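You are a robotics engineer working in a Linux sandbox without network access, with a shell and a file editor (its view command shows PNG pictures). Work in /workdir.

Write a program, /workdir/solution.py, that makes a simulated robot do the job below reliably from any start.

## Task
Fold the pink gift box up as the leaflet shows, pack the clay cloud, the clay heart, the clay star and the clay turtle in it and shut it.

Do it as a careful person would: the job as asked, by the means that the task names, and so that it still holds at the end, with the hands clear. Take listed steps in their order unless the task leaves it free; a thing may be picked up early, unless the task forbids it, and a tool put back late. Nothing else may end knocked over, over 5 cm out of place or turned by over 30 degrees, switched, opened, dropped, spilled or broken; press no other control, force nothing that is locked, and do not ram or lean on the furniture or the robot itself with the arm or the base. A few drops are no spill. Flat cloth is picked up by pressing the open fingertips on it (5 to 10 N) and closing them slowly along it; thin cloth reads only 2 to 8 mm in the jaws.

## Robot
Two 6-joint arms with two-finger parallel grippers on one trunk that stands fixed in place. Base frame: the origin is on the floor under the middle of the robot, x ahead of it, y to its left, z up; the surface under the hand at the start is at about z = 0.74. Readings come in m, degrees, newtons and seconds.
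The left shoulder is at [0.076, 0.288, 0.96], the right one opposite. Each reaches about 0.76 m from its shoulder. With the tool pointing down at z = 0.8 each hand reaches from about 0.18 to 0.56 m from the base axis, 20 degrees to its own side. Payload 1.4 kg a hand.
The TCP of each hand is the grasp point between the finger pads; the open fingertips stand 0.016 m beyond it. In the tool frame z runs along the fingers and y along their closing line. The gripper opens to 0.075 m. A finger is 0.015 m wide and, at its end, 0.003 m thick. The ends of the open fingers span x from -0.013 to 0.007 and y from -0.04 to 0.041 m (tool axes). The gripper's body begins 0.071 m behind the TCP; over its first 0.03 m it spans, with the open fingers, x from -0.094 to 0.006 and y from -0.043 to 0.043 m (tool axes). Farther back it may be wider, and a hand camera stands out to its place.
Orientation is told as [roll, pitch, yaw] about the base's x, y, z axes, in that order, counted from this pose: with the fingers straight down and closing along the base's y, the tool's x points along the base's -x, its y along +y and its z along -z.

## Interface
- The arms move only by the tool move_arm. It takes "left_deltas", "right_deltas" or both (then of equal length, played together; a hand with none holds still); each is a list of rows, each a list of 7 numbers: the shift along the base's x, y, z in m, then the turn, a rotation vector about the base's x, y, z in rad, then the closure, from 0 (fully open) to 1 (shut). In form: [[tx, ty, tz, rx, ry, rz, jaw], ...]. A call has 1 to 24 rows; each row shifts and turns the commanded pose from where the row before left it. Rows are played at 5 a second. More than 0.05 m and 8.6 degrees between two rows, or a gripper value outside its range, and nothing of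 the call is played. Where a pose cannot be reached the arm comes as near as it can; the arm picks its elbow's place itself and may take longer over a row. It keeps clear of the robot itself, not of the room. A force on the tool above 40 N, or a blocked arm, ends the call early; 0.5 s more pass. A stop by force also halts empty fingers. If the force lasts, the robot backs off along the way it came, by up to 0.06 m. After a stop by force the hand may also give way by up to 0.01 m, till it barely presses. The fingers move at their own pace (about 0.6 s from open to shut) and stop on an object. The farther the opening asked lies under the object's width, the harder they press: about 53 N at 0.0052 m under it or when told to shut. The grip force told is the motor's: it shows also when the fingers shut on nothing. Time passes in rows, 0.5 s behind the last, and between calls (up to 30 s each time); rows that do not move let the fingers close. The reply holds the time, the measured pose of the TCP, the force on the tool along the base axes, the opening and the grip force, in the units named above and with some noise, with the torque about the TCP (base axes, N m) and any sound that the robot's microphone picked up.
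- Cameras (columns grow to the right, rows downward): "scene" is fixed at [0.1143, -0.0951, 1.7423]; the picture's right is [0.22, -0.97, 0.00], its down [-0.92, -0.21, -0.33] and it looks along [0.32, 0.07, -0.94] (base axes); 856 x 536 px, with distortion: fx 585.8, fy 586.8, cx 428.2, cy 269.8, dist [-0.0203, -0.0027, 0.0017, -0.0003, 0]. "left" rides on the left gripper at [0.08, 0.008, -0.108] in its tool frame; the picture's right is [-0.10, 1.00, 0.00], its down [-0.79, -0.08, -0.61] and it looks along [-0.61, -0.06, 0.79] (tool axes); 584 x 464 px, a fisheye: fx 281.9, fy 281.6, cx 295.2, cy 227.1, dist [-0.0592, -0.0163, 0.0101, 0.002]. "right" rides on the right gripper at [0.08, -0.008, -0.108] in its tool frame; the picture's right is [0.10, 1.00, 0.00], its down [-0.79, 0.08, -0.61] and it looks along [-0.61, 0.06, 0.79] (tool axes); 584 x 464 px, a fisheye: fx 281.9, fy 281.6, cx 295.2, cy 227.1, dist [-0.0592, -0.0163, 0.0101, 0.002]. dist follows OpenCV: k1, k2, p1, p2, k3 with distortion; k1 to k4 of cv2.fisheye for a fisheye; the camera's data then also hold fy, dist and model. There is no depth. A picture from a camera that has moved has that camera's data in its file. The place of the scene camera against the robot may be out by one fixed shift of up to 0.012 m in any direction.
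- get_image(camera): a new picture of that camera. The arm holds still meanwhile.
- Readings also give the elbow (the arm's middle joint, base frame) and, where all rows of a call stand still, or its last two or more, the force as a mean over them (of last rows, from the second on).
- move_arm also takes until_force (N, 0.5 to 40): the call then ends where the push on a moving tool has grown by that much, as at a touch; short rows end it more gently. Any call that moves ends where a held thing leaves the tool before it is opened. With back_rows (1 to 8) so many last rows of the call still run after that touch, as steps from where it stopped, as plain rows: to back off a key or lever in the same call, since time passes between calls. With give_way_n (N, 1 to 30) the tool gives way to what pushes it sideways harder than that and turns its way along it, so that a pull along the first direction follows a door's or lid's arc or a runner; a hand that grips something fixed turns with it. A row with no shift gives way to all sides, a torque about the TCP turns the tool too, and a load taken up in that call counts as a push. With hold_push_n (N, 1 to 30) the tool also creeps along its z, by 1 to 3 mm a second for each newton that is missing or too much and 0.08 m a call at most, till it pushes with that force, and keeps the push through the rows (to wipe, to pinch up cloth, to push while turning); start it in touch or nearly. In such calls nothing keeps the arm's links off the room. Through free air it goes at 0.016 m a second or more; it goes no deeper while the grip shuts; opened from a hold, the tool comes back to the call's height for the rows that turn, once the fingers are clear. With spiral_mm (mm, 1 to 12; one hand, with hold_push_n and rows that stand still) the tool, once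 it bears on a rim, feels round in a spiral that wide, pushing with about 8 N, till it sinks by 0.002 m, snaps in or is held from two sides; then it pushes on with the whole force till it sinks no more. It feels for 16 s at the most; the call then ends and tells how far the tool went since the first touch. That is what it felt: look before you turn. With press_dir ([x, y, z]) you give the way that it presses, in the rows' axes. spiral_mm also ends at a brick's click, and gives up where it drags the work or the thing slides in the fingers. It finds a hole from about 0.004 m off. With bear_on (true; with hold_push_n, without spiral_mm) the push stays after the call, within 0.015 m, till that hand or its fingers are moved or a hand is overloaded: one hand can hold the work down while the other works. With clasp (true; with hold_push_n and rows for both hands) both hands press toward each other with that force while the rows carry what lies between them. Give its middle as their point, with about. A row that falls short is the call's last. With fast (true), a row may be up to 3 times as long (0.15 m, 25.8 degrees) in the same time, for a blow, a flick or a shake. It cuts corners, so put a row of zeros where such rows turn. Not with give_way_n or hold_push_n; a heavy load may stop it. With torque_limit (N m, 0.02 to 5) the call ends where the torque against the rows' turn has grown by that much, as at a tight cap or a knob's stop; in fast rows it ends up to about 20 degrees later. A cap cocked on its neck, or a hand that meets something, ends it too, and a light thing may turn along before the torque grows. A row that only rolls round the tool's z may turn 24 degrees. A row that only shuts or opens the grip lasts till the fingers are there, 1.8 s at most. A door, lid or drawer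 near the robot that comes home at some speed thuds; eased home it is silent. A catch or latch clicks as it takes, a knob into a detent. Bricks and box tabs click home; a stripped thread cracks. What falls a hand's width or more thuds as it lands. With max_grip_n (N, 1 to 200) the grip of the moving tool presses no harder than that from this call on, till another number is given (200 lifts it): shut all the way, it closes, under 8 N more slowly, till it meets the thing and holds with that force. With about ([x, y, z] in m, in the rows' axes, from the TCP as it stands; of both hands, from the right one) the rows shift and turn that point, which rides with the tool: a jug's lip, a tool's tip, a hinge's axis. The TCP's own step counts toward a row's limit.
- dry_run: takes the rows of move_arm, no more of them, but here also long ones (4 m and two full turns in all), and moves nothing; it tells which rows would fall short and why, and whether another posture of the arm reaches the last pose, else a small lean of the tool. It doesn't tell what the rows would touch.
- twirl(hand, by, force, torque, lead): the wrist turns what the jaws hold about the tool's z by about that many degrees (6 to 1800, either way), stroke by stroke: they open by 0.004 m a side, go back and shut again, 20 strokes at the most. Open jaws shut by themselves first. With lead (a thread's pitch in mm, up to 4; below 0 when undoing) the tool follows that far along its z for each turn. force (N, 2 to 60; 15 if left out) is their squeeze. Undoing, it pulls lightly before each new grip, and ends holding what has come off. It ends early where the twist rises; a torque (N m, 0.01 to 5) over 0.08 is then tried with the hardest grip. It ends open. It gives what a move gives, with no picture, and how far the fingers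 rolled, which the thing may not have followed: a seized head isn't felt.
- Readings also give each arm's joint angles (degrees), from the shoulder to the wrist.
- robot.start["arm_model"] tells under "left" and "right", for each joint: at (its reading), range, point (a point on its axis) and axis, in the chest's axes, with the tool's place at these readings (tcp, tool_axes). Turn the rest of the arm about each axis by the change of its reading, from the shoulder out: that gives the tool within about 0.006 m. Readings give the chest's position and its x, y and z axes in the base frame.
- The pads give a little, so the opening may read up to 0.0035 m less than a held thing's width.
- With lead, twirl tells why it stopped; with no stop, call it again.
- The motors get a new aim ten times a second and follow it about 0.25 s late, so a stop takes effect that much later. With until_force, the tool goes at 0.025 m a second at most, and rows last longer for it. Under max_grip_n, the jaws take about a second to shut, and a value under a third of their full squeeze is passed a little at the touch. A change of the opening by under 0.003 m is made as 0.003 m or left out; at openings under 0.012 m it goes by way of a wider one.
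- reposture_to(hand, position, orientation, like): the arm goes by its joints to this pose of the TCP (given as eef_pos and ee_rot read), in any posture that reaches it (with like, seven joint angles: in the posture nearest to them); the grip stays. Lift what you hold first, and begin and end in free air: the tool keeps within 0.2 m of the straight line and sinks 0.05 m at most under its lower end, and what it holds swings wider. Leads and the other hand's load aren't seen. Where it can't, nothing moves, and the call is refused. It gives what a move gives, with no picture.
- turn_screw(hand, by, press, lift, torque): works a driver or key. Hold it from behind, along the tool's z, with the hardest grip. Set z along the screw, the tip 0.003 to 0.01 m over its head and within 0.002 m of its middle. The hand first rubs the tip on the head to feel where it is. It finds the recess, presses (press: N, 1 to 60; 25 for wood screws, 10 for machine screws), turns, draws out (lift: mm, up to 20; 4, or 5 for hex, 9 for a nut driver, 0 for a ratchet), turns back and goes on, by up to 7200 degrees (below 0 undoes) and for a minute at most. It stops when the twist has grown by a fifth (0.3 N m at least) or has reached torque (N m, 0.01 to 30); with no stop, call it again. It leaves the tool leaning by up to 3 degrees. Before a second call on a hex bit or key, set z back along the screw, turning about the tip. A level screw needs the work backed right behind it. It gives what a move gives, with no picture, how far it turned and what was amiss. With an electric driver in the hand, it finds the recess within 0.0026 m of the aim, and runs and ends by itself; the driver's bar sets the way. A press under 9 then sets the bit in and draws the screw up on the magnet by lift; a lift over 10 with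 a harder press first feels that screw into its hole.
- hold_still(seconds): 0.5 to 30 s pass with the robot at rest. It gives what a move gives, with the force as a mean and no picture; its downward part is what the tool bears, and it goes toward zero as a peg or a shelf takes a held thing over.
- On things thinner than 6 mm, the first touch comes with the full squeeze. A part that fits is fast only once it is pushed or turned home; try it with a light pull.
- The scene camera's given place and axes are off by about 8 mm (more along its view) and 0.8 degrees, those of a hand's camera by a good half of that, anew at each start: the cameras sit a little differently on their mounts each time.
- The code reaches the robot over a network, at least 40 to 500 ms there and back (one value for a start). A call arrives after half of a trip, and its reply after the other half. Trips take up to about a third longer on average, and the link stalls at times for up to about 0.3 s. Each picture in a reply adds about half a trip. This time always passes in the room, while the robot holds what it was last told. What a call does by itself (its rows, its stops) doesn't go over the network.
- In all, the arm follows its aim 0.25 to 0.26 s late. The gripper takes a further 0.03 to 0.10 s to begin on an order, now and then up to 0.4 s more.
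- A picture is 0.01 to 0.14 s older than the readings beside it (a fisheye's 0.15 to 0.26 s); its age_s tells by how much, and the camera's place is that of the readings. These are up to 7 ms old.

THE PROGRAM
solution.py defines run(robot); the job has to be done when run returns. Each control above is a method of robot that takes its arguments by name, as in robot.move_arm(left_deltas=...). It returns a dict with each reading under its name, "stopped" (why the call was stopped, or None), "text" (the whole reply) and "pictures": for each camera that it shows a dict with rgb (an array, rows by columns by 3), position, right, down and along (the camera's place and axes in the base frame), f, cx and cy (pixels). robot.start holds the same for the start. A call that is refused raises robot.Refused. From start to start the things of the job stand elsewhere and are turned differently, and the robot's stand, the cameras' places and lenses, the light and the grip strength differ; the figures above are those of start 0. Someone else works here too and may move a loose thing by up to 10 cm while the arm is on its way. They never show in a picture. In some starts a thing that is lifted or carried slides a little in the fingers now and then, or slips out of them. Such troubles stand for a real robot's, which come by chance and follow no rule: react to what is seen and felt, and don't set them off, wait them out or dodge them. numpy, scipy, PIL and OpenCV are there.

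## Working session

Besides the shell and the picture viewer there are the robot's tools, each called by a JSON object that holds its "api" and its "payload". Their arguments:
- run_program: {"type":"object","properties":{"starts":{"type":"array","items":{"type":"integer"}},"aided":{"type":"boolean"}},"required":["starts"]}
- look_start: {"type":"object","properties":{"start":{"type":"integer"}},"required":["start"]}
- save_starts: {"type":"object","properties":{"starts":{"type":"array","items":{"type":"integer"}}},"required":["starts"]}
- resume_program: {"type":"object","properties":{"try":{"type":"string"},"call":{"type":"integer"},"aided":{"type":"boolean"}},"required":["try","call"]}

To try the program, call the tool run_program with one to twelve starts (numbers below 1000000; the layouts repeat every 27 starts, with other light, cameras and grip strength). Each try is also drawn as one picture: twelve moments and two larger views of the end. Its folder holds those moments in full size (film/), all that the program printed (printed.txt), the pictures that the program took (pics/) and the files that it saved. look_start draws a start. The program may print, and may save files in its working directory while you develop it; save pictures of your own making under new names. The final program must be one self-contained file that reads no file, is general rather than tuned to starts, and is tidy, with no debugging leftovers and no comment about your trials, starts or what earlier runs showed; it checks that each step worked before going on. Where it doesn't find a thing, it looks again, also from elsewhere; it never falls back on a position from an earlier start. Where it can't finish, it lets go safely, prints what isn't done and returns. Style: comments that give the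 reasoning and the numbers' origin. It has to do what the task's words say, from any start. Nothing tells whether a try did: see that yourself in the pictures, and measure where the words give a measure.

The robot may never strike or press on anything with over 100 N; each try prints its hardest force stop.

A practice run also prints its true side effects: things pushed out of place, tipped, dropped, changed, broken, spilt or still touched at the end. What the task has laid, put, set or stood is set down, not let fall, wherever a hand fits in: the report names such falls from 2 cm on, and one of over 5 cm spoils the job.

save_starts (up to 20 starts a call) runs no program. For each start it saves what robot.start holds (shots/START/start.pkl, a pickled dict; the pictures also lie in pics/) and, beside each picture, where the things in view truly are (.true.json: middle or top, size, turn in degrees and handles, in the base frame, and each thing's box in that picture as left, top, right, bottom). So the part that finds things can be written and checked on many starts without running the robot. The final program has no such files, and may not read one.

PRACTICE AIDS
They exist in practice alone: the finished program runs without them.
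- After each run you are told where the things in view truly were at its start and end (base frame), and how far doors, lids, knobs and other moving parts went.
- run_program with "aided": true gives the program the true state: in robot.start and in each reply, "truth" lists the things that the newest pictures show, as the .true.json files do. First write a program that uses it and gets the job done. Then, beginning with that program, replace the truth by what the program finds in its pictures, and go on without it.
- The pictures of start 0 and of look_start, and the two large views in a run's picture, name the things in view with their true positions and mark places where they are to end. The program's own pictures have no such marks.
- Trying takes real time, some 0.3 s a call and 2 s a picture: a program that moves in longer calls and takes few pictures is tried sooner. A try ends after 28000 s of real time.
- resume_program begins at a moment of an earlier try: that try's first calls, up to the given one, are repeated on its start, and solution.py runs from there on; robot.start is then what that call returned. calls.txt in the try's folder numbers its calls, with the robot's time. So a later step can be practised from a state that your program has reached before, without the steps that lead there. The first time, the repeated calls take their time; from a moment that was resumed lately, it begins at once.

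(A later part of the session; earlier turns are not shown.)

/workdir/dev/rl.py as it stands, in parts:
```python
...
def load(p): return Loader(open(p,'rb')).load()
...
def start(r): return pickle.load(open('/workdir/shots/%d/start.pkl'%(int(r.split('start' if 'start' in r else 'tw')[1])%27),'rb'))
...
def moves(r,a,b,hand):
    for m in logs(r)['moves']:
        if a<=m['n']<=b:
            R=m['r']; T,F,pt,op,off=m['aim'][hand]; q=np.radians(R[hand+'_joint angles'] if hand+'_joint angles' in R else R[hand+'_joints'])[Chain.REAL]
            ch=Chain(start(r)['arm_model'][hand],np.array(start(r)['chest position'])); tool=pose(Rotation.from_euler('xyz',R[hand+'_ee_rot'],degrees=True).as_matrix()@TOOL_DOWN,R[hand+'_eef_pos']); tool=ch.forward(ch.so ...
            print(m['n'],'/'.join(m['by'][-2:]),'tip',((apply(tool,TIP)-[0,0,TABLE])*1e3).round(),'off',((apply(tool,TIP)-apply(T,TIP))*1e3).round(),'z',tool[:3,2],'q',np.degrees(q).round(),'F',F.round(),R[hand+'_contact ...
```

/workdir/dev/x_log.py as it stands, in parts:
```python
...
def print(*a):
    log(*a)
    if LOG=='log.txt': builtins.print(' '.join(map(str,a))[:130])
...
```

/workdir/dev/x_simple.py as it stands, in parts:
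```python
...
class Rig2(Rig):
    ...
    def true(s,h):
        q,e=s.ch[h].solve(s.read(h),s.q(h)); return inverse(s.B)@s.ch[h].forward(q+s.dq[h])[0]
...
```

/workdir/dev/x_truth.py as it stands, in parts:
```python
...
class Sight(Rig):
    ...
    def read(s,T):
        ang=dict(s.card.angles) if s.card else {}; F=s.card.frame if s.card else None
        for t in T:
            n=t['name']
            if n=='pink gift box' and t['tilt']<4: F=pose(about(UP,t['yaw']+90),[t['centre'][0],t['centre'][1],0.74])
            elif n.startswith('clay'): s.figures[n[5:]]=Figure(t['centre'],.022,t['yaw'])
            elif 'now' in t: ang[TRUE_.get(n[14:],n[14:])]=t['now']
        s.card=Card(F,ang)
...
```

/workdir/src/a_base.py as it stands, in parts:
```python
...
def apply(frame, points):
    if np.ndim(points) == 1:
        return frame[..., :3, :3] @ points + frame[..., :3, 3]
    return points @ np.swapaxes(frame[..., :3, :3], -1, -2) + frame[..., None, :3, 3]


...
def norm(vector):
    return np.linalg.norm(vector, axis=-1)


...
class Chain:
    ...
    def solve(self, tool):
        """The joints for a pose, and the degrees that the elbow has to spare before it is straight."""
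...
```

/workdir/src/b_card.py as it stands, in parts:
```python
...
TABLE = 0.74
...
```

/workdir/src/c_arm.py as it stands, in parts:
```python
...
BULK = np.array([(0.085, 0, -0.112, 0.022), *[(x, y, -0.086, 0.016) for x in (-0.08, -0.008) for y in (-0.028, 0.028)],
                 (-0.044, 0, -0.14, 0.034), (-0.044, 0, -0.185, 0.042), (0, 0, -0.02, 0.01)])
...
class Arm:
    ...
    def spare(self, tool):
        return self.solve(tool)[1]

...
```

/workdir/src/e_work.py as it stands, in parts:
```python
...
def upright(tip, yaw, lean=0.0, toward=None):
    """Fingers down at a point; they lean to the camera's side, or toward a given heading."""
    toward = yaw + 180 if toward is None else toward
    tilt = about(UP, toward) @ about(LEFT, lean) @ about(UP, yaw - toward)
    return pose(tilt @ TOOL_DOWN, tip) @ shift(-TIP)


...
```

```bash
cd /workdir; for n in 19 5 11 14 22 26; do echo "== $n"; grep -E "STEP|Trouble|BAD|GUARD|Not done|The box|at [0-9]" /tmp/tw$n/log.txt | cut -c1-170 | tail -32; done; ps aux | grep -c tj.py
```

```text
== 19
   look 303 l BAD 34/115 x4 [121 224 -25] front=-0+80 inner=0+60
   look 307 r BAD 6/85 x4 [121 224 -25] front=0+80 inner=0+60
   look 310 r BAD 5/107 x4 [121 224 -25] front=0+80 inner=0+60
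STEP 311 t=561 rolling the front over
   look 315 l BAD 9/102 x4 [121 224 -25] front=0+80 inner=0+60
Trouble in rolling the front over: the card does not look as it should
   at 315 [('front', 297), ('bring', 321), ('take', 297), ('hover', 265), ('look', 294)]
   look 322 s BAD 4/139 x22 [121 224 -25] front=-0+80 inner=0+60
   look 325 l BAD 31/141 x4 [121 224 -25] front=-0+80 inner=0+60
   look 328 l BAD 35/109 x4 [121 224 -25] front=-0+80 inner=0+60
   look 332 r BAD 14/94 x4 [121 224 -25] front=0+80 inner=0+60
   look 335 r BAD 5/107 x4 [121 224 -25] front=0+80 inner=0+60
STEP 336 t=601 rolling the front over
   look 340 l BAD 14/75 x4 [121 224 -25] front=0+80 inner=0+60
Trouble in rolling the front over: the card does not look as it should
   at 340 [('front', 297), ('bring', 321), ('take', 297), ('hover', 265), ('look', 294)]
   look 347 s BAD 27/136 x22 [121 224 -25] front=0+80 inner=0+60
   look 350 l BAD 34/157 x4 [121 224 -25] front=-0+60 rim=0+20 inner=0+60
   look 353 l BAD 45/165 x4 [121 224 -25] front=-0+60 rim=0+20 inner=0+60
   look 357 r BAD 7/100 x4 [121 224 -25] front=-0+60 rim=0+20 inner=0+60
   look 360 r BAD 5/114 x4 [121 224 -25] front=-0+60 rim=0+20 inner=0+60
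STEP 361 t=641 rolling the front over
   look 365 l BAD 25/74 x4 [121 224 -25] front=-0+60 rim=0+20 inner=0+60
Trouble in rolling the front over: the card does not look as it should
   at 365 [('front', 297), ('bring', 321), ('take', 297), ('hover', 265), ('look', 294)]
   look 372 s BAD 27/136 x22 [121 224 -25] front=0+60 rim=0+20 inner=0+60
   look 375 l BAD 39/113 x4 [121 224 -25] front=-0+60 rim=0+20 inner=0+60
   look 378 l BAD 44/166 x4 [121 224 -25] front=0+60 rim=0+20 inner=0+60
   look 382 r BAD 7/100 x4 [121 224 -25] front=-0+60 rim=0+20 inner=0+60
   look 385 r BAD 5/113 x4 [121 224 -25] front=0+60 rim=0+20 inner=0+60
STEP 386 t=680 rolling the front over
Not done: rolling the front over, and what follows it.
== 5
   look 570 l BAD 26/107 x10 [-189   39 -121] tilt 7 rim=89-12 back=41+59 lid=2+58 flap=88+5 ls=52+38 lfe=0+84 lbe=2+89 rs=52+38 rfe=0+83 rbe=2+90
   look 573 l BAD 2/122 x4 [-189   38 -121] tilt 7 rim=89-12 back=41+59 lid=2+18 flap=88+5 ls=52+38 lfe=0+84 lbe=2+89 rs=52+38 rfe=0+83 rbe=2+90
   look 577 r BAD 39/109 x4 [-190   37 -122] tilt 7 rim=89-12 back=41+59 lid=2+18 flap=88+5 ls=52+38 lfe=-0+84 lbe=2+89 rs=52+38 rfe=0+83 rbe=2+90
   look 580 r BAD 36/113 x4 [-190   37 -122] tilt 7 rim=89-12 back=41+59 lid=2+18 flap=88+5 ls=52+38 lfe=-0+84 lbe=2+89 rs=52+38 rfe=-0+83 rbe=2+90
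STEP 581 t=58 shutting the lid
   look 585 l BAD 3/109 x4 [-191   36 -123] tilt 7 rim=89-12 back=41+59 lid=2+18 flap=88+5 ls=52+38 lfe=-0+84 lbe=2+89 rs=52+38 rfe=-0+83 rbe=2+90
Trouble in shutting the lid: the card does not look as it should
   at 585 [('shut', 374), ('bring', 328), ('take', 297), ('hover', 265), ('look', 294)]
   look 592 s BAD 0/17 x16 [-192   35 -124] tilt 7 rim=89-12 back=41+59 lid=2+18 flap=88+5 ls=52+38 lfe=-0+84 lbe=2+89 rs=52+38 rfe=-0+83 rbe=2+90
   look 595 l BAD 38/89 x10 [-193   34 -124] tilt 7 rim=89-12 back=41+59 lid=2+18 flap=88+5 ls=52+38 lfe=-0+84 lbe=2+89 rs=52+38 rfe=-0+83 rbe=2+90
   look 598 l BAD 13/98 x4 [-193   34 -124] tilt 7 rim=89-12 back=41+59 lid=2+19 flap=88+5 ls=52+38 lfe=-0+84 lbe=2+89 rs=52+38 rfe=0+83 rbe=2+90
   look 602 r BAD 40/111 x4 [-194   33 -125] tilt 7 rim=89-12 back=41+59 lid=2+19 flap=88+5 ls=52+38 lfe=-0+84 lbe=2+89 rs=52+38 rfe=-0+83 rbe=2+90
   look 605 r BAD 36/118 x4 [-195   33 -125] tilt 7 rim=89-12 back=41+59 lid=2+19 flap=88+5 ls=52+38 lfe=-0+84 lbe=2+89 rs=52+38 rfe=0+83 rbe=2+90
STEP 606 t=97 shutting the lid
   look 610 l BAD 4/105 x4 [-196   32 -126] tilt 7 rim=89-12 back=41+59 lid=2+19 flap=88+5 ls=52+38 lfe=-0+84 lbe=2+89 rs=52+38 rfe=0+83 rbe=2+90
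Trouble in shutting the lid: the card does not look as it should
   at 610 [('shut', 374), ('bring', 328), ('take', 297), ('hover', 265), ('look', 294)]
   look 617 s BAD 0/17 x16 [-197   30 -126] tilt 7 rim=89-12 back=41+59 lid=2+19 flap=88+5 ls=52+38 lfe=-0+84 lbe=2+89 rs=52+38 rfe=-0+83 rbe=2+90
   look 620 l BAD 41/93 x10 [-197   30 -127] tilt 7 rim=89-12 back=41+59 lid=2+19 flap=88+5 ls=52+38 lfe=-0+84 lbe=2+89 rs=52+38 rfe=0+83 rbe=2+90
   look 623 l BAD 10/123 x4 [-198   30 -127] tilt 7 rim=89-12 back=41+59 lid=2+37 flap=88+5 ls=52+38 lfe=-0+84 lbe=2+89 rs=52+38 rfe=0+83 rbe=2+90
   look 627 r BAD 47/101 x4 [-199   29 -127] tilt 7 rim=89-12 back=41+59 lid=2+37 flap=88+5 ls=52+38 lfe=0+84 lbe=2+89 rs=52+38 rfe=0+83 rbe=2+90
   look 630 r BAD 41/104 x4 [-199   28 -127] tilt 7 rim=89-12 back=41+59 lid=2+37 flap=88+5 ls=52+38 lfe=-0+84 lbe=2+89 rs=52+38 rfe=-0+83 rbe=2+90
STEP 631 t=136 shutting the lid
Trouble in shutting the lid: no way to reach it
   at 631 [('shut', 372), ('choose', 61), ('choose', 201)]
   look 634 s BAD 0/17 x16 [-199   28 -128] tilt 7 rim=89-12 back=41+59 lid=2+37 flap=88+5 ls=52+38 lfe=-0+84 lbe=2+89 rs=52+38 rfe=0+83 rbe=2+90
   look 637 l BAD 32/101 x10 [-200   27 -128] tilt 7 rim=89-12 back=41+59 lid=2+37 flap=88+5 ls=52+38 lfe=0+84 lbe=2+89 rs=52+38 rfe=-0+83 rbe=2+90
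   look 640 l BAD 10/109 x4 [-200   27 -128] tilt 7 rim=89-12 back=41+59 lid=2+60 flap=88+5 ls=52+38 lfe=-0+84 lbe=2+89 rs=52+38 rfe=-0+83 rbe=2+90
   look 644 r BAD 58/75 x4 [-201   26 -129] tilt 6 rim=89-12 back=41+59 lid=2+60 flap=88+5 ls=52+38 lfe=-0+84 lbe=2+89 rs=52+38 rfe=-0+83 rbe=2+90
   look 647 r BAD 41/101 x4 [-201   26 -129] tilt 6 rim=89-12 back=41+59 lid=2+60 flap=88+5 ls=52+38 lfe=-0+84 lbe=2+89 rs=52+38 rfe=-0+83 rbe=2+90
STEP 648 t=161 shutting the lid
Not done: shutting the lid, and what follows it.
== 11
STEP 0 t=0 finding the things
STEP 41 t=64 putting the cloud aside
STEP 54 t=82 putting the star aside
STEP 70 t=114 putting the star aside
STEP 85 t=141 putting the turtle aside
STEP 100 t=168 putting the turtle aside
STEP 115 t=195 raising the first side
Trouble in raising the first side: no way to reach it
   at 115 [('first_side', 128), ('choose', 61), ('choose', 201)]
STEP 127 t=218 raising the first side
Trouble in raising the first side: no way to reach it
   at 127 [('first_side', 128), ('choose', 61), ('choose', 201)]
STEP 138 t=237 raising the first side
Trouble in raising the first side: no way to reach it
   at 138 [('first_side', 128), ('choose', 61), ('choose', 201)]
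STEP 149 t=256 raising the first side
Trouble in raising the first side: no way to reach it
   at 149 [('first_side', 128), ('choose', 61), ('choose', 201)]
STEP 160 t=275 raising the first side
Trouble in raising the first side: no way to reach it
   at 160 [('first_side', 128), ('choose', 61), ('choose', 201)]
STEP 171 t=294 raising the first side
Not done: raising the first side, and what follows it.
== 14
STEP 0 t=0 finding the things
STEP 41 t=64 putting the heart aside
STEP 54 t=81 putting the cloud aside
STEP 68 t=108 putting the turtle aside
Trouble in putting the turtle aside: no way to carry the turtle
   at 68 [('<lambda>', 191), ('put_aside', 99), ('carry', 48), ('plan_carry', 43)]
STEP 80 t=130 putting the turtle aside
Trouble in putting the turtle aside: no way to carry the turtle
   at 80 [('<lambda>', 191), ('put_aside', 99), ('carry', 48), ('plan_carry', 43)]
STEP 91 t=148 putting the turtle aside
Trouble in putting the turtle aside: no way to carry the turtle
   at 91 [('<lambda>', 191), ('put_aside', 99), ('carry', 48), ('plan_carry', 43)]
STEP 102 t=166 putting the turtle aside
Trouble in putting the turtle aside: no way to carry the turtle
   at 102 [('<lambda>', 191), ('put_aside', 99), ('carry', 48), ('plan_carry', 43)]
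STEP 113 t=183 putting the turtle aside
Trouble in putting the turtle aside: no way to carry the turtle
   at 113 [('<lambda>', 191), ('put_aside', 99), ('carry', 48), ('plan_carry', 43)]
STEP 124 t=201 putting the turtle aside
Not done: putting the turtle aside, and what follows it.
== 22
   at 565 [('shut', 372), ('choose', 61), ('choose', 201)]
   look 568 s BAD 2/162 x16 [-340   91  115] tilt 104 rim=89-14 back=43+57 lid=2+38 flap=85+7 ls=43+47 lfe=8+78 lbe=7+83 lw=80+4 rs=52+38 rfe=0+86 rbe=2+89
   look 571 l BAD 0/47 x4 [-339   92  116] tilt 104 rim=89-14 back=43+37 lid=2+58 flap=85+7 ls=43+47 lfe=8+78 lbe=7+83 lw=80+4 rs=52+38 rfe=-0+86 rbe=2+89
   look 574 l BAD 0/89 x4 [-338   93  116] tilt 104 rim=89-14 back=43+37 lid=2+58 flap=85+7 ls=43+47 lfe=8+78 lbe=7+83 lw=80+4 rs=52+38 rfe=-0+86 rbe=2+89
   look 578 r BAD 0/62 x4 [-336   96  118] tilt 104 rim=89-14 back=43+37 lid=2+58 flap=85+6 ls=43+47 lfe=8+78 lbe=7+83 lw=80+4 rs=52+38 rfe=0+86 rbe=2+89
   look 581 r BAD 0/66 x4 [-335   97  118] tilt 104 rim=89-14 back=43+37 lid=2+58 flap=85+6 ls=43+47 lfe=8+78 lbe=7+83 lw=80+4 rs=52+38 rfe=-0+86 rbe=2+89
STEP 582 t=56 shutting the lid
Trouble in shutting the lid: no way to reach it
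   at 582 [('shut', 372), ('choose', 61), ('choose', 201)]
   look 585 s BAD 1/150 x16 [-333  100  118] tilt 104 rim=89-14 back=43+37 lid=2+58 flap=85+6 ls=43+47 lfe=8+78 lbe=7+83 lw=81+4 rs=52+38 rfe=-0+86 rbe=2+89
   look 588 l BAD 0/47 x4 [-331  102  119] tilt 104 rim=89-14 back=43+37 lid=2+58 flap=85+6 ls=43+47 lfe=8+78 lbe=7+83 lw=81+4 rs=52+38 rfe=-0+86 rbe=2+89
   look 591 l BAD 0/89 x4 [-331  103  119] tilt 104 rim=89-14 back=43+37 lid=2+58 flap=85+6 ls=43+47 lfe=8+78 lbe=7+83 lw=81+4 rs=52+38 rfe=0+86 rbe=2+89
   look 595 r BAD 0/62 x4 [-328  106  120] tilt 104 rim=89-14 back=43+37 lid=2+58 flap=85+6 ls=43+47 lfe=8+78 lbe=7+83 lw=81+4 rs=52+38 rfe=-0+86 rbe=2+89
   look 598 r BAD 0/66 x4 [-327  107  121] tilt 104 rim=89-14 back=43+37 lid=2+58 flap=85+6 ls=43+47 lfe=8+78 lbe=7+83 lw=81+4 rs=52+38 rfe=-0+86 rbe=2+89
STEP 599 t=80 shutting the lid
Trouble in shutting the lid: no way to reach it
   at 599 [('shut', 372), ('choose', 61), ('choose', 201)]
   look 602 s BAD 3/150 x16 [-325  109  121] tilt 104 rim=89-14 back=43+37 lid=2+58 flap=85+6 ls=43+47 lfe=8+78 lbe=7+83 lw=81+4 rs=52+38 rfe=0+86 rbe=2+89
   look 605 l BAD 0/47 x4 [-323  111  122] tilt 104 rim=89-14 back=43+37 lid=2+58 flap=85+6 ls=43+47 lfe=8+78 lbe=7+83 lw=81+4 rs=52+38 rfe=0+86 rbe=2+89
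   look 608 l BAD 0/89 x4 [-322  112  122] tilt 104 rim=89-14 back=43+37 lid=2+58 flap=85+6 ls=43+47 lfe=8+78 lbe=7+83 lw=81+4 rs=52+38 rfe=0+86 rbe=2+89
   look 612 r BAD 0/62 x4 [-319  115  123] tilt 104 rim=89-14 back=43+37 lid=2+58 flap=85+6 ls=43+47 lfe=8+78 lbe=7+83 lw=81+4 rs=52+38 rfe=0+86 rbe=2+89
   look 615 r BAD 0/66 x4 [-318  116  123] tilt 104 rim=89-14 back=43+37 lid=2+58 flap=85+6 ls=43+47 lfe=8+78 lbe=7+83 lw=81+4 rs=52+38 rfe=-0+86 rbe=2+89
STEP 616 t=104 shutting the lid
Trouble in shutting the lid: no way to reach it
   at 616 [('shut', 372), ('choose', 61), ('choose', 201)]
   look 619 s BAD 3/148 x16 [-316  118  124] tilt 104 rim=89-14 back=43+37 lid=2+58 flap=85+6 ls=43+47 lfe=8+78 lbe=7+83 lw=81+4 rs=52+38 rfe=-0+86 rbe=2+89
   look 622 l BAD 0/47 x4 [-315  120  125] tilt 104 rim=89-14 back=43+37 lid=2+58 flap=85+6 ls=43+47 lfe=8+78 lbe=7+83 lw=81+4 rs=52+38 rfe=-0+86 rbe=2+89
   look 625 l BAD 0/89 x4 [-314  120  125] tilt 104 rim=89-14 back=43+37 lid=2+58 flap=85+6 ls=43+47 lfe=8+78 lbe=7+83 lw=81+4 rs=52+38 rfe=0+86 rbe=2+89
   look 629 r BAD 0/62 x4 [-311  123  126] tilt 104 rim=89-14 back=43+37 lid=2+58 flap=85+6 ls=43+47 lfe=8+78 lbe=7+83 lw=81+4 rs=52+38 rfe=0+86 rbe=2+89
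   look 632 r BAD 0/66 x4 [-310  124  127] tilt 104 rim=89-14 back=43+37 lid=2+58 flap=85+6 ls=43+47 lfe=8+78 lbe=7+83 lw=81+4 rs=52+38 rfe=-0+86 rbe=2+89
STEP 633 t=128 shutting the lid
Not done: shutting the lid, and what follows it.
== 26
STEP 170 t=141 raising the first side
   look 176 l BAD 78/43 x4 [1 5 0] tilt 4 rim=-18+17 inner=-14+14
Trouble in raising the first side: the card does not look as it should
   at 176 [('first_side', 131), ('press', 338), ('hover', 265), ('look', 294)]
   look 187 r BAD 144/31 x4 [ 6 -1  0] tilt 4 rim=-18+17 inner=-14+14 rs=0+8
   look 190 r BAD 138/33 x4 [ 6 -1  0] tilt 4 rim=-18+17 inner=-14+14 rs=0+8
STEP 191 t=182 raising the first side
   look 195 l BAD 84/28 x4 [ 6 -1  0] tilt 4 rim=-18+17 inner=-14+14 rs=0+8
Trouble in raising the first side: the card does not look as it should
   at 195 [('first_side', 131), ('press', 338), ('hover', 265), ('look', 294)]
   look 206 r BAD 143/32 x4 [6 0 0] tilt 4 rim=-18+17 inner=-14+14 rs=0+8
   look 209 r BAD 137/34 x4 [6 0 0] tilt 4 rim=-18+17 inner=-14+14 rs=0+8
STEP 210 t=214 raising the first side
   look 214 l BAD 91/24 x4 [6 0 0] tilt 4 rim=-18+17 inner=-14+14 rs=0+8
Trouble in raising the first side: the card does not look as it should
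   at 214 [('first_side', 131), ('press', 338), ('hover', 265), ('look', 294)]
   look 225 r BAD 146/32 x4 [ 5 -2  0] tilt 4 rim=-18+17 inner=-14+14 rs=0+9
   look 228 r BAD 140/34 x4 [ 5 -2  0] tilt 4 rim=-18+17 inner=-14+14 rs=0+9
STEP 229 t=247 raising the first side
   look 233 l BAD 70/29 x4 [ 5 -2  0] tilt 4 rim=-18+17 inner=-14+14 rs=0+9
Trouble in raising the first side: the card does not look as it should
   at 233 [('first_side', 131), ('press', 338), ('hover', 265), ('look', 294)]
   look 244 r BAD 146/32 x4 [6 0 0] tilt 4 rim=-18+17 inner=-14+14 rs=0+8
   look 247 r BAD 137/34 x4 [6 0 0] tilt 4 rim=-18+17 inner=-14+14 rs=0+8
STEP 248 t=278 raising the first side
   look 252 l BAD 83/29 x4 [6 0 0] tilt 4 rim=-18+17 inner=-14+14 rs=0+8
Trouble in raising the first side: the card does not look as it should
   at 252 [('first_side', 131), ('press', 338), ('hover', 265), ('look', 294)]
   look 263 r BAD 151/29 x4 [-1 -1  0] tilt 4 rim=-18+17 inner=-14+14 rs=0+6
   look 266 r BAD 144/32 x4 [-1 -1  0] tilt 4 rim=-18+17 inner=-14+14 rs=0+6
STEP 267 t=311 raising the first side
Not done: raising the first side, and what follows it.
1
```

```bash
cd /workdir; cat dev/tj.py; cat dev/tj.sh; wc -l dev/twin.py; python3 - <<'E'
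exec(open('dev/rl.py').read())
moves('038_start26',262,275,'left')
E
grep -n -B3 -A12 "first side" runs/038_start26/log.txt | head -60 | cut -c1-200
```

```text
"""whole job in the twin, with rendered pictures: tj.py START [k=v ...]"""
import sys,time
exec(open('/workdir/dev/twin.py').read())
import pickle as pk
for _f in ('c_arm','d_sight','e_work','f_steps','g_job'): exec(compile(open(f'/workdir/src/{_f}.py').read(),_f,'exec'))
exec(open('/workdir/dev/x_truth.py').read().split('\n')[5])
N=int(sys.argv[1]); O=dict(a.split('=') for a in sys.argv[2:]); os.makedirs(f'/tmp/tw{N}',exist_ok=True)
SAVE=f'/tmp/tw{N}/'; LOG=SAVE+'log.txt'; open(LOG,'w'); GUARD=O.get('guard','0')=='1'
STOP=lambda s,r,name: O.get('stop','#') in name or r.clock>float(O.get('t',2000))
exec(compile(open('/workdir/dev/x_log.py').read(),'x_log','exec'))
RAYS={}
def render(s,cam,p):
    v=View(p); h,w=p['rgb'].shape[:2]; m,d=s.m,s.d
    if cam not in RAYS: RAYS[cam]=v.rays(np.stack(np.meshgrid(np.arange(w),np.arange(h)),-1).reshape(-1,2))
    F=v.frame@shift([.005,-.006,.008]) if cam=='scene' else s.frame(cam)@s.mount_true[cam]
    r=np.ascontiguousarray(RAYS[cam]@F[:3,:3].T); ids=np.zeros(len(r),'int32'); dist=np.zeros(len(r)); nr=np.zeros(3*len(r))
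        if m.geom(g).name.endswith(('cam','stalk')): m.geom(g).group=3 if m.geom(g).name.startswith(cam) else 0
    mujoco.mj_multiRay(m,d,F[:3,3].copy(),r.ravel(),np.array([1,1,1,0,1,1],'uint8'),True,-1,ids,dist,nr,len(r),5); nr=nr.reshape(-1,3)
    col=np.full((m.ngeom+1,3),35.); col[-1]=120; col[m.geom('table').id]=200,190,172; card=np.zeros(m.ngeom+1,bool)
    for k in NAMES+['tab1','tab-1']: col[m.geom(k).id]=175,112,118; card[m.geom(k).id]=True
    for k in FIG: col[m.geom(k).id]=FIG[k][1]
    c=col[ids]; z=d.xmat[m.geom_bodyid[ids]].reshape(-1,3,3)[:,:,2]; edge=card[ids]&(np.abs(dot(z,nr))<.5)
    # creases are round and pink
    b=m.geom_bodyid[ids[edge]]; loc=np.einsum('nji,nj->ni',d.xmat[b].reshape(-1,3,3),F[:3,3]+r[edge]*dist[edge,None]+.001*nr[edge]-d.xpos[b])
    edge[np.flatnonzero(edge)[np.any([q.holds(loc) for q in PANELS.values()],0)]]=False
    c[edge]=110,100,92; c*=(.7+.3*nr@unit([-.2,.2,.9]))[:,None]
    if cam!='scene': c[RAYS[cam][:,2]<np.cos(1.1)]=0
    return (cv2.GaussianBlur(c.reshape(h,w,3),(0,0),.6)+s.rng.normal(size=(h,w,3))*2).clip(0,255).astype('uint8')
def find_leaflet(s,P):
    a,b=np.array(LEAF[N%27]).reshape(2,2); d=unit(b-a); A=np.array([[d[1],-d[0]],d]); s.leaflet=A,np.array([A@a-.015,A@b+[.15,.015]])
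Sight.find_leaflet=find_leaflet
W=Twin(N,err=float(O.get('err',2)),stiff=float(O.get('stiff',1)),mu=float(O.get('mu',.4))); W.render=render
_n=Job.next_step
def next_step(s):
    if W.hits: log('  HITS',W.hits); W.hits={}
    return _n(s)
Job.next_step=next_step
t0=time.time(); run(W); log('wall %.0f'%(time.time()-t0),'peak %.0f'%W.peak,W.angles(),{k:apply(inverse(W.frame()),W.frame(k)[:3,3]).round(3).tolist() for k in FIG})
pk.dump(W.film,open(SAVE+'film.pkl','wb'))
#!/bin/sh
# tj.sh "starts" opts : twin runs, two at a time
cd /workdir; S="$1"; shift; for n in $S; do echo $n; done | xargs -P 2 -I{} sh -c "timeout 540 python dev/tj.py {} $* > /tmp/o{}.txt 2>&1; cat /tmp/o{}.txt | tail -5"
157 dev/twin.py
263 park/travel tip [265. 368. 219.] off [15.  8.  9.] z [ 0.15  0.06 -0.99] q [-18. -13. 116.  63.  91.  10.] F [0. 0. 0.] [2.6, -4.6, 3.0] op 74.7 g 0.1
265 hover/travel tip [ 375. -122.   33.] off [26. -2.  8.] z [-0.27 -0.46 -0.84] q [41. 64. 62. 45. 58. 92.] F [0. 0. 0.] [-1.2, 0.9, 0.7] op 11.2 g 0.1
266 picture/wait tip [ 376. -123.   34.] off [27. -3.  8.] z [-0.27 -0.47 -0.84] q [40. 64. 62. 45. 58. 92.] F [0. 0. 0.] [-1.1, 1.2, 0.4] op 0.0 g 7.0
268 hover/travel tip [ 377. -123.   33.] off [28. -2.  8.] z [-0.27 -0.47 -0.84] q [41. 64. 62. 45. 58. 92.] F [0. 0. 0.] [1.8, -1.0, 0.4] op 0.0 g 6.9
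269 picture/wait tip [ 376. -123.   33.] off [28. -2.  8.] z [-0.27 -0.47 -0.84] q [41. 64. 62. 45. 58. 92.] F [0. 0. 0.] [1.3, -0.6, 1.0] op 0.0 g 7.6
271 hover/travel tip [ 375. -122.   30.] off [26. -0.  5.] z [-0.27 -0.46 -0.84] q [41. 64. 63. 44. 58. 92.] F [0. 0. 0.] [1.2, -1.5, 0.9] op 0.0 g 7.1
272 picture/wait tip [ 375. -122.   30.] off [26. -0.  5.] z [-0.27 -0.46 -0.84] q [41. 64. 63. 44. 58. 92.] F [0. 0. 0.] [1.2, -1.3, 0.8] op 0.0 g 7.5
274 withdraw/withdraw tip [ 402. -120.   38.] off [27.  2.  7.] z [-0.19 -0.48 -0.85] q [39. 64. 61. 43. 60. 90.] F [0. 0. 0.] [-5.2, 3.2, 0.4] op 0.0 g 6.7
275 withdraw/withdraw tip [ 402. -120.   38.] off [27.  2.  8.] z [-0.19 -0.49 -0.85] q [39. 64. 61. 43. 60. 90.] F [0. 0. 0.] [-2.8, 1.5, 0.1] op 0.0 g 6.8
155-   look 173 l ok 0/0 [2 8 1] 
156-  state [ 0.343 -0.161  6.48 ] 
157-  figs heart [281 307][-16  16] star [262 375][-15   9] turtle [355 298][-18  13] cloud [393 374][-19  12]
158:STEP 173 t=301 raising the first side
159-   plan  right [ 0.34 -0.16  6.48] score 0.84 (None, 0.06) 1.1s
160-   !! 175 {'stops so far': 2}
161-   !! 176 {'stops so far': 2}
162-   look 177 l ok 117/2 [1 7 2] 
163-   !! 178 {'stops so far': 2}
164-   !! 179 {'stops so far': 2}
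165-   look 180 l ok 120/2 [1 7 2] 
166-   !! 181 {'stops so far': 2}
167-   !! 182 {'stops so far': 2}
168-   look 183 l ok 119/2 [1 6 2] 
169:Trouble in raising the first side: the card is not where it was seen
170-   at 183 [('first_side', 1479), ('press', 1344), ('hover', 1274)]
171-   !! 184 {'stops so far': 2}
172-   !! 185 {'stops so far': 2}
173-   !! 186 {'stops so far': 2}
174-   look 187 s ok 191/19 x13 [3 8 1] 
175-   !! 188 {'stops so far': 2}
176-   !! 189 {'stops so far': 2}
177-   look 190 l ok 167/0 [3 8 1] 
178-   !! 191 {'stops so far': 2}
179-   !! 192 {'stops so far': 2}
180-   !! 193 {'stops so far': 2}
181-   look 194 r ok 164/7 [3 8 2] 
182-   !! 195 {'stops so far': 2}
183-  state [ 0.344 -0.161  6.511] 
184-  figs heart [287 302][-10  11] star [267 371][-10   5] turtle [365 291][-8  6] cloud [402 370][-10   8]
185:STEP 195 t=339 raising the first side
186-   plan  right [ 0.34 -0.16  6.51] score 0.77 (None, 0.06) 0.8s
187-   !! 197 {'stops so far': 2}
188-   !! 198 {'stops so far': 2}
189-   look 199 l ok 118/2 [2 8 2] 
190-   !! 200 {'stops so far': 2}
191-   !! 201 {'stops so far': 2}
192-   look 202 l ok 117/2 [2 7 1] 
193-   !! 203 {'stops so far': 2}
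194-   !! 204 {'stops so far': 2}
195-   look 205 l ok 118/2 [1 7 1] 
196:Trouble in raising the first side: the card is not where it was seen
197-   at 205 [('first_side', 1479), ('press', 1344), ('hover', 1274)]
198-   !! 206 {'stops so far': 2}
199-   !! 207 {'stops so far': 2}
200-   !! 208 {'stops so far': 2}
201-   look 209 s ok 191/19 x13 [3 8 1] 
202-   !! 210 {'stops so far': 2}
203-   !! 211 {'stops so far': 2}
204-   look 212 l ok 166/1 [3 8 1] 
205-   !! 213 {'stops so far': 2}
206-   !! 214 {'stops so far': 2}
207-   !! 215 {'stops so far': 2}
208-   look 216 r ok 163/9 [2 8 1] 
209-   !! 217 {'stops so far': 2}
210-  state [ 0.343 -0.161  6.46 ] 
211-  figs heart [286 302][-11  11] star [267 371][-10   5] turtle [365 291][-8  6] cloud [402 370][-10   8]
212:STEP 217 t=376 raising the first side
213-   plan  right [ 0.34 -0.16  6.46] score 0.33 (None, 0.06) 0.7s
214-   !! 219 {'stops so far': 2}
```

```bash
cd /workdir; cat dev/c1.py; cat dev/c2.py | head -60; sed -n 6p dev/x_truth.py | cut -c1-1500; python3 - <<'E'
import json,glob,numpy as np
for n in range(27):
    T={}
    for f in glob.glob(f'/workdir/shots/{n}/pics/*.true.json'):
        d=json.load(open(f)); d=d if isinstance(d,list) else d.get('things',d)
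        for t in d: T[t['name']]=t
    b=T.get('pink gift box'); print(n,b and (np.round(b['centre'][:2],2).tolist(),round((b['yaw']+270)%360-180)),' '.join('%s(%.2f,%.2f)'%(k[5:7],*T[k]['centre'][:2]) for k in ('clay cloud','clay heart','clay star','clay turtle') if k in T))
E
```

```text
exec(open('/workdir/dev/rl.py').read())
out={}
for n in (0,5,11,14,22,26):
    r='038_start%d'%n; L=logs(r); S=job(r,60); T=L['looks'][0]['truth']['place']; st=start(r)
    # finer heading from the panels' middles
    th={t['name']:t for c in ('scene','left','right') for t in __import__('json').load(open(f'shots/{n}/pics/000_{c}.true.json'))['things']}
    mounts={a.name:a.mount for a in S.arms}; base=S.state.copy(); out[n]={'left':[],'right':[],'true':T,'tips':{}}
    for e in L['looks']:
        if e['cam']=='scene': continue
        p=pic(S,r,e); state=e.get('post',base).copy(); state[CREASES]=0
        sp=np.full(len(SPREAD),1e-5); k=p.errors.start; sp[k+12:k+15]=.02; sp[k+15:k+18]=.05
        f=S.fit(p,state,np.diag(sp**2)); f=S.fit(p,f.state,np.diag(sp**2))
        if f.right>90 and f.wrong<8:
            C=inverse(S.card_of(f.state).frame)@S.camera(p,f.state)[0]
            out[n][e['cam']].append((e['n'],p.joints,C,f.covariance[k+12:k+18,k+12:k+18],f.right))
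    for a in S.arms: out[n]['tips'][a.name]=(a.mount,inverse(pose(Rotation.from_euler('xyz',st[a.name+'_ee_rot'],degrees=True).as_matrix()@TOOL_DOWN,st[a.name+'_eef_pos']))@View(st['pictures'][a.name]).frame)
    print(n,len(out[n]['left']),len(out[n]['right']),[((m[:3,3]-m0[:3,3])*1e3).round(1) for m,m0 in out[n]['tips'].values()])
pickle.dump(out,open('dev/c1.pkl','wb'))
exec(open('/workdir/dev/rl.py').read())
from scipy.optimize import least_squares
D=pickle.load(open('dev/c1.pkl','rb'))
def grav(ch,q):
    tool,(sh,el,wr,ce),ax=ch.forward(q); tau=np.zeros(6); piv=[ch.foot,sh,el,wr,ce,ce]
    for m,c,k in ((1.3,(sh+el)/2,2),(1.0,(el+wr)/2,3),(.45,(wr+ce)/2,4),(.4,ce,5),(.65,apply(tool,np.array([-.04,0,-.11])),6)):
        for j in range(k): tau[j]+=ax[j]@np.cross(c-piv[j],[0,0,-9.81*m])
    return tau
for n,d in D.items():
    st=start('x_start%d'%n)
    for model in ('off','off+mount','sag'):
        chs={h:Chain(st['arm_model'][h],np.array(st['chest position'])) for h in ('left','right')}
        def res(x,raw=False):
            B=place_at(d['true'][0]+x[-3],d['true'][1]+x[-2],d['true'][2]+np.degrees(x[-1])); R=[]; P=[x[-3:]/[.0004,.0004,.006]]
            for i,h in enumerate(chs):
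                y=x[18*i:18*i+18]; M=shift(TIP)@pose(turn(y[9:12]),y[6:9])@shift(-TIP)@d['tips'][h][0]
                for k,q,C,cov,_ in d[h]:
                    R.append(gap(chs[h].forward(q+y[:6]+y[12:]*grav(chs[h],q))[0]@shift(TIP),B@C@inverse(M)@shift(TIP)))
                P.append(y/np.r_[[.03]*3,[.06]*3,[.001 if model=='off' else .005]*3,[.006 if model=='off' else .015]*3,np.array([1e-6,.004,.004,.03,.03,.1])*(1 if model=='sag' else 1e-4)])
            return np.array(R) if raw else np.concatenate([(np.array(R)/[.001,.001,.001,.005,.005,.005]).ravel(),*P])
        x=least_squares(res,np.zeros(39),loss='soft_l1').x; R=res(x,True)
        print(n,'%-9s'%model,'rms mm',(R[:,:3]**2).mean(0)**.5*1e3,'deg',np.degrees((R[:,3:]**2).mean(0)**.5),*['| '+' '.join('%.1f'%v for v in np.r_[np.degrees(y[:6]),y[6:9]*1e3,np.degrees(y[9:12]),np.degrees(y[13:])*(model=='sag')][:17 if model=='sag' else 12]) for y in (x[:18],x[18:36])])
LEAF={0:(.60,.06,.58,.5),1:(.54,.1,.65,.5),2:(.64,.16,.66,.56),3:(.65,-.21,1.05,-.21),4:(.45,.22,.53,.6),5:(.59,.22,.66,.6),6:(.61,-.01,.69,.42),7:(.65,.16,.66,.56),8:(.65,.14,.66,.54),9:(.59,.12,.6,.52),10:(.65,.14,.68,.54),11:(.55,.08,.58,.48),12:(.57,.09,.57,.49),13:(.53,.14,.6,.54),14:(.61,.04,.66,.44),15:(.65,.14,.65,.54),16:(.57,.16,.55,.56),17:(.59,.02,.58,.42),18:(.65,.08,.62,.48),19:(.57,.16,.54,.56),20:(.65,.14,.62,.54),21:(.55,.06,.58,.46),22:(.63,.02,.6,.42),23:(.59,.06,.56,.46),24:(.63,.06,.68,.46),25:(.61,.04,.58,.44),26:(.57,-.04,.52,.36)}
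0 ([0.35, -0.08], 3) cl(0.47,0.23) he(0.51,0.09) st(0.49,-0.35) tu(0.67,-0.24)
1 ([0.33, -0.03], -16) cl(0.36,0.29) he(0.43,0.16) st(0.59,-0.29) tu(0.50,-0.25)
2 ([0.34, -0.06], -11) cl(0.51,0.21) he(0.36,0.21) st(0.74,-0.22) tu(0.51,-0.26)
3 ([0.42, -0.06], -100) cl(0.64,0.15) he(0.59,-0.27) st(0.26,-0.20) tu(0.22,-0.06)
4 ([0.3, 0.08], -12) cl(0.35,0.31) he(0.33,0.42) st(0.57,-0.14) tu(0.29,-0.10)
5 ([0.37, 0.04], -13) cl(0.48,0.33) he(0.39,0.23) st(0.47,-0.21) tu(0.55,-0.18)
6 ([0.41, -0.15], -11) cl(0.50,0.07) he(0.49,0.16) st(0.59,-0.35) tu(0.47,-0.35)
7 ([0.34, -0.0], -37) cl(0.52,0.17) he(0.41,0.20) st(0.32,-0.29) tu(0.53,-0.31)
8 ([0.4, 0.06], -26) cl(0.45,0.26) he(0.33,0.28) st(0.61,-0.21) tu(0.76,-0.13)
9 ([0.36, -0.06], -3) cl(0.41,0.22) he(0.53,0.11) st(0.69,-0.21) tu(0.53,-0.24)
10 ([0.39, -0.11], -5) cl(0.33,0.15) he(0.47,0.31) st(0.55,-0.30) tu(0.65,-0.31)
11 ([0.32, -0.08], 8) cl(0.44,0.14) he(0.41,0.30) st(0.62,-0.19) tu(0.70,-0.26)
12 ([0.41, -0.14], 5) cl(0.37,0.25) he(0.41,0.12) st(0.58,-0.32) tu(0.46,-0.33)
13 ([0.38, -0.09], -15) cl(0.46,0.30) he(0.41,0.19) st(0.49,-0.28) tu(0.42,-0.28)
14 ([0.4, -0.04], -31) cl(0.52,0.11) he(0.41,0.23) st(0.63,-0.31) tu(0.77,-0.16)
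15 ([0.39, -0.08], 10) cl(0.44,0.29) he(0.54,0.20) st(0.72,-0.17) tu(0.53,-0.24)
16 ([0.42, -0.01], -3) cl(0.34,0.22) he(0.47,0.32) st(0.38,-0.27) tu(0.46,-0.20)
17 ([0.31, -0.11], -16) cl(0.48,0.10) he(0.40,0.05) st(0.59,-0.30) tu(0.25,-0.30)
18 ([0.36, -0.07], 1) cl(0.47,0.23) he(0.35,0.13) st(0.62,-0.23) tu(0.56,-0.30)
19 ([0.35, 0.02], -3) cl(0.42,0.21) he(0.34,0.32) st(0.48,-0.17) tu(0.37,-0.17)
20 ([0.41, -0.02], -18) cl(0.45,0.25) he(0.33,0.18) st(0.49,-0.20) tu(0.76,-0.18)
21 ([0.37, -0.12], 8) cl(0.31,0.13) he(0.46,0.17) st(0.40,-0.27) tu(0.55,-0.32)
22 ([0.45, -0.05], -27) cl(0.51,0.16) he(0.50,0.31) st(0.65,-0.33) tu(0.48,-0.33)
23 ([0.34, -0.07], -10) cl(0.33,0.14) he(0.49,0.19) st(0.44,-0.28) tu(0.70,-0.24)
24 ([0.45, -0.05], -38) cl(0.51,0.19) he(0.35,0.17) st(0.32,-0.26) tu(0.63,-0.36)
25 ([0.34, -0.08], 8) cl(0.33,0.12) he(0.50,0.18) st(0.62,-0.26) tu(0.43,-0.30)
26 ([0.34, -0.17], 5) cl(0.34,0.03) he(0.41,0.12) st(0.39,-0.39) tu(0.70,-0.40)
```

```bash
cd /workdir; python3 - <<'E'
exec(open('dev/rl.py').read())
st=start('x_start14'); A=Arm('right',st); ch=A.chain
print(ch.foot,ch.shoulder,np.abs(ch.links),np.degrees(np.angle(ch.links)),ch.wrist,np.degrees(ch.low),np.degrees(ch.high))
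r=np.arange(.4,.85,.002)
for yaw in (0,30,60,90,120):
  row=[]
  for lean in (0,12,24,30,36,42,48,54,60,70):
    T=upright(np.c_[r+.06,0*r-.3,0*r+TABLE+.008],yaw+0*r,lean+0*r,180+0*r); sp=A.spare(T); el=ch.solve(T)[1]
    low=(apply(T[0],BULK[:-1,:3])[:,2]-BULK[:-1,3]-TABLE).min()
    row.append('%d:%.3f/%.3f(%d)'%(lean,r[sp>0].max(initial=0),r[el>-3.4].max(initial=0),low*1e3))
  print(yaw,*row)
import json
R=[]
for n in range(27):
    T={t['name']:t for f in glob.glob(f'/workdir/shots/{n}/pics/*.true.json') for t in json.load(open(f))['things']}
    R+= [(round(min(norm(np.array(T[k]['centre'][:2])-[.06,s*.3]) for s in (1,-1)),3),n,k[5:]) for k in T if k.startswith('clay')]
print(sorted(R)[::-1][:30])
E
```

```text
[ 0.06 -0.3   0.  ] (0.020019213448295936+0.96j) [0.26 0.25 0.07] [ 90.01 103.78  89.99] [-0.04 -0.   -0.17] [-148.  -88.    2.  -88.    2. -118.] [173. 118. 175.  88. 178. 118.]
0 0:0.486/0.490(93) 12:0.540/0.544(93) 24:0.594/0.598(68) 30:0.620/0.624(54) 36:0.646/0.650(39) 42:0.670/0.674(24) 48:0.692/0.696(8) 54:0.712/0.716(-7) 60:0.730/0.734(-23) 70:0.750/0.754(-50)
30 0:0.490/0.494(93) 12:0.544/0.548(90) 24:0.600/0.602(72) 30:0.626/0.630(60) 36:0.650/0.654(46) 42:0.674/0.678(31) 48:0.696/0.700(16) 54:0.716/0.718(1) 60:0.732/0.736(-13) 70:0.752/0.756(-39)
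60 0:0.506/0.510(93) 12:0.560/0.564(87) 24:0.614/0.618(76) 30:0.638/0.642(70) 36:0.662/0.666(62) 42:0.686/0.690(52) 48:0.706/0.710(40) 54:0.722/0.726(26) 60:0.738/0.740(13) 70:0.752/0.756(-10)
90 0:0.528/0.532(93) 12:0.582/0.586(85) 24:0.634/0.638(73) 30:0.658/0.662(66) 36:0.680/0.684(58) 42:0.700/0.704(49) 48:0.718/0.722(39) 54:0.734/0.738(29) 60:0.744/0.748(18) 70:0.756/0.760(0)
120 0:0.550/0.554(93) 12:0.604/0.608(78) 24:0.654/0.658(59) 30:0.678/0.682(48) 36:0.698/0.702(36) 42:0.716/0.720(24) 48:0.732/0.736(12) 54:0.744/0.748(0) 60:0.716/0.756(-12) 70:0.552/0.762(-33)
[(np.float64(0.718), 14, 'turtle'), (np.float64(0.718), 8, 'turtle'), (np.float64(0.714), 20, 'turtle'), (np.float64(0.686), 2, 'star'), (np.float64(0.677), 15, 'star'), (np.float64(0.651), 26, 'turtle'), (np.float64(0.64), 23, 'turtle'), (np.float64(0.638), 11, 'turtle'), (np.float64(0.632), 9, 'star'), (np.float64(0.609), 0, 'turtle'), (np.float64(0.602), 3, 'cloud'), (np.float64(0.593), 10, 'turtle'), (np.float64(0.586), 22, 'star'), (np.float64(0.575), 11, 'star'), (np.float64(0.574), 24, 'turtle'), (np.float64(0.572), 14, 'star'), (np.float64(0.564), 18, 'star'), (np.float64(0.562), 25, 'star'), (np.float64(0.553), 8, 'star'), (np.float64(0.537), 6, 'star'), (np.float64(0.537), 4, 'star'), (np.float64(0.535), 17, 'star'), (np.float64(0.528), 3, 'heart'), (np.float64(0.526), 1, 'star'), (np.float64(0.516), 12, 'star'), (np.float64(0.507), 9, 'heart'), (np.float64(0.504), 5, 'turtle'), (np.float64(0.501), 14, 'cloud'), (np.float64(0.499), 6, 'cloud'), (np.float64(0.496), 18, 'turtle')]
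```

View /workdir/shots/14/pics/000_scene.png

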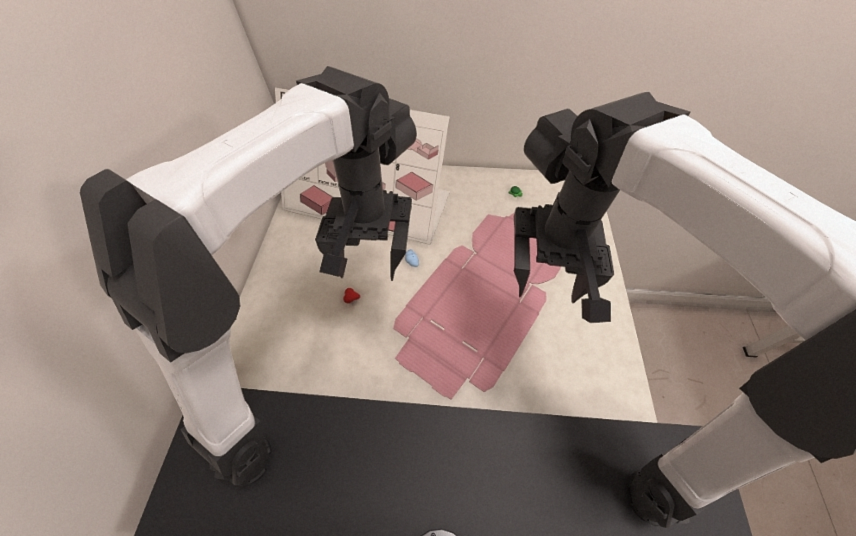

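```bash
cd /workdir; echo == 19; grep -n -m1 BAD /tmp/tw19/log.txt; awk '/BAD/{c++} c<2' /tmp/tw19/log.txt | tail -42 | cut -c1-190; echo == 5;  awk '/BAD/{c++} c<2' /tmp/tw5/log.txt | tail -32 | cut -c1-190
```

```text
== 19
65:   look 250 s BAD 15/124 x10 [104 205 -21] tilt 16 rs=76+8
   plan  left [  0.35   0.04 -12.9 ] score 0.93 None 0.0s
  state [  0.35    0.038 -12.903] ls=84
STEP 113 t=200 raising the right side
   plan right side right [ 0.39  0.02 -2.9 ] score 0.92 ('left side', 0) 0.3s
   look 119 r ok 121/1 [1 0 0] 
   plan  right [ 0.38 -0.07  7.95] score 0.50 None 0.0s
  state [ 0.378 -0.073  7.947] ls=83 rs=84
STEP 132 t=244 folding 4 ears
   plan left front ear left [ 0.44 -0.11 27.95] score 0.89 ('right side', 0) 0.9s
   plan left back ear left [ 0.38 -0.07 17.95] score 0.79 ('right side', 0.15) 0.7s
   plan right front ear right [  0.44  -0.01 -32.05] score 0.71 ('left side', 0.15) 0.8s
   plan right back ear right [  0.38  -0.07 -22.05] score 0.76 ('left side', 0.15) 0.8s
   look 142 l ok 87/0 [-2 -4  0] 
   look 153 l ok 166/0 [ 0 -2  0] tilt 2 
  state [ 0.428 -0.12  26.702] ls=86 lfe=84 rs=85
STEP 153 t=280 folding 3 ears
   plan left back ear left [ 0.43 -0.12 26.7 ] score 0.82 ('right side', 0) 0.9s
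   plan right front ear right [  0.45  -0.08 -43.3 ] score 0.68 ('left side', 0.15) 1.0s
   plan right back ear right [  0.43  -0.1  -33.3 ] score 0.70 ('left side', 0.15) 1.6s
   look 160 l ok 94/0 [-2  0  0] tilt 4 
   look 171 l ok 218/2 [1 1 1] tilt 2 lbe=84+7
  state [ 0.423 -0.119 27.52 ] ls=85 lfe=83 lbe=91 rs=83
STEP 171 t=312 folding 2 ears
   plan right front ear right [  0.44  -0.06 -42.48] score 0.67 ('left side', 0.15) 4.6s
   plan right back ear right [  0.42  -0.1  -32.48] score 0.70 ('left side', 0.15) 5.2s
   look 182 l ok 143/4 [0 0 0] lbe=84+7
   look 188 r ok 117/0 [ 1 -1  0] 
   look 199 r ok 224/1 [ 2 -1  0] 
  state [  0.418  -0.101 -31.782] ls=85 lfe=84 lbe=84 rs=85 rbe=89
STEP 199 t=364 folding 1 ears
   plan right front ear right [  0.44  -0.08 -51.78] score 0.77 ('left side', 0.15) 1.0s
   look 208 l ok 122/1 [0 0 0] 
   look 215 r ok 79/0 [0 1 0] 
   look 226 r ok 176/0 [2 1 0] 
  state [  0.431  -0.081 -51.129] ls=84 lfe=84 lbe=84 rs=85 rfe=85 rbe=89
STEP 226 t=416 raising the front
   plan front left [  0.41  -0.1  -51.13] score 0.52 ('right side', 0.15) 1.1s
   look 234 r ok 148/9 [-2  2  0] 
   look 241 l ok 127/2 [-2  0  0] 
Trouble in raising the front: the left hand has no hold of the card
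   at 244 [('raise_front', 282), ('crease', 221), ('pinch_first', 210), ('clamp', 274), ('check_grip', 279)]
   look 250 s BAD 15/124 x10 [104 205 -21] tilt 16 rs=76+8
== 5
   look 448 r ok 116/10 [-1  0  0] rim=89-10 lfe=90-4 rfe=90-7
   look 459 l ok 154/12 [0 0 0] rim=89-10 lfe=90-4 rfe=90-7
   look 465 r ok 190/2 [-1 -4  1] rim=90-11 lfe=89-4 rfe=89-6
   look 476 r ok 154/3 [ 2 -3  0] rim=89-11 lfe=90-4 rfe=90-6
  state [  0.383  -0.088 -97.154] front=89 rim=78 inner=90 back=40 flap=93 ls=89 lfe=85 lbe=91 lw=82 rs=89 rfe=83 rbe=91 rw=84
  figs heart [266 411][0 0] star [415 410][-2  1] turtle [340 410][0 1] cloud [481 326][-3 -1]
STEP 476 t=838 packing the cloud
   plan  left [  0.38  -0.07 -97.15] score 0.94 None 0.4s
   look 485 l ok 0/0 [-5  7  0] rim=89-11 lfe=90-4 rfe=90-7
   look 496 l ok 160/2 [0 1 0] rim=89-12 lfe=90-4 rfe=90-7
  state [  0.388  -0.074 -97.107] front=90 rim=77 inner=90 back=40 flap=93 ls=89 lfe=85 lbe=91 lw=82 rs=90 rfe=83 rbe=91 rw=84
  figs heart [266 411][0 0] star [415 410][-2  1] turtle [340 410][0 1] cloud [342 -91][0 0]
STEP 496 t=873 packing the turtle
   look 499 l ok 0/0 [0 1 0] rim=89-12 lfe=90-4 rfe=90-7
   look 510 l ok 165/5 [0 1 0] rim=89-12 lfe=90-4 rfe=90-7
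  state [  0.388  -0.074 -97.127] front=90 rim=77 inner=90 back=40 flap=93 ls=90 lfe=85 lbe=91 lw=84 rs=90 rfe=83 rbe=91 rw=84
  figs heart [265 410][-1 -1] star [415 410][-2  1] turtle [426 -57][0 1] cloud [342 -91][0 0]
STEP 510 t=899 packing the star
   look 514 l ok 69/0 [0 1 0] rim=89-12 lfe=90-5 rfe=90-7
   look 524 l ok 64/0 [0 1 0] rim=89-12 lfe=90-5 rfe=90-7
  state [  0.388  -0.074 -97.015] front=90 rim=77 inner=90 back=40 flap=93 ls=90 lfe=85 lbe=91 lw=84 rs=90 rfe=83 rbe=91 rw=84
  figs heart [265 410][-1 -1] star [ 406 -115][-1  1] turtle [426 -58][-1  0] cloud [342 -91][0 0]
STEP 524 t=924 packing the heart
   look 527 l ok 0/0 [0 1 0] rim=89-12 lfe=90-5 rfe=90-7
   look 537 l ok 83/11 [0 1 0] rim=89-12 lfe=90-5 rfe=90-7
  state [  0.388  -0.074 -97.088] front=90 rim=77 inner=90 back=40 flap=93 ls=90 lfe=85 lbe=91 lw=84 rs=90 rfe=83 rbe=92 rw=84
STEP 537 t=946 shutting the lid
   plan  right [  0.37  -0.07 -67.09] score 0.58 ('front', 0.15) 1.1s
   look 541 l ok 148/8 [1 1 0] rim=89-12 lfe=90-5 rfe=90-7
Trouble in shutting the lid: the left hand has no hold of the card
   at 543 [('shut', 374), ('bring', 321), ('take', 300), ('clamp', 274), ('check_grip', 279)]
   look 550 s BAD 0/17 x16 [-186   42 -119] tilt 8 rim=89-12 flap=88+5 ls=52+38 lfe=-0+84 lbe=2+89 rs=52+38 rfe=-0+83 rbe=2+90
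```

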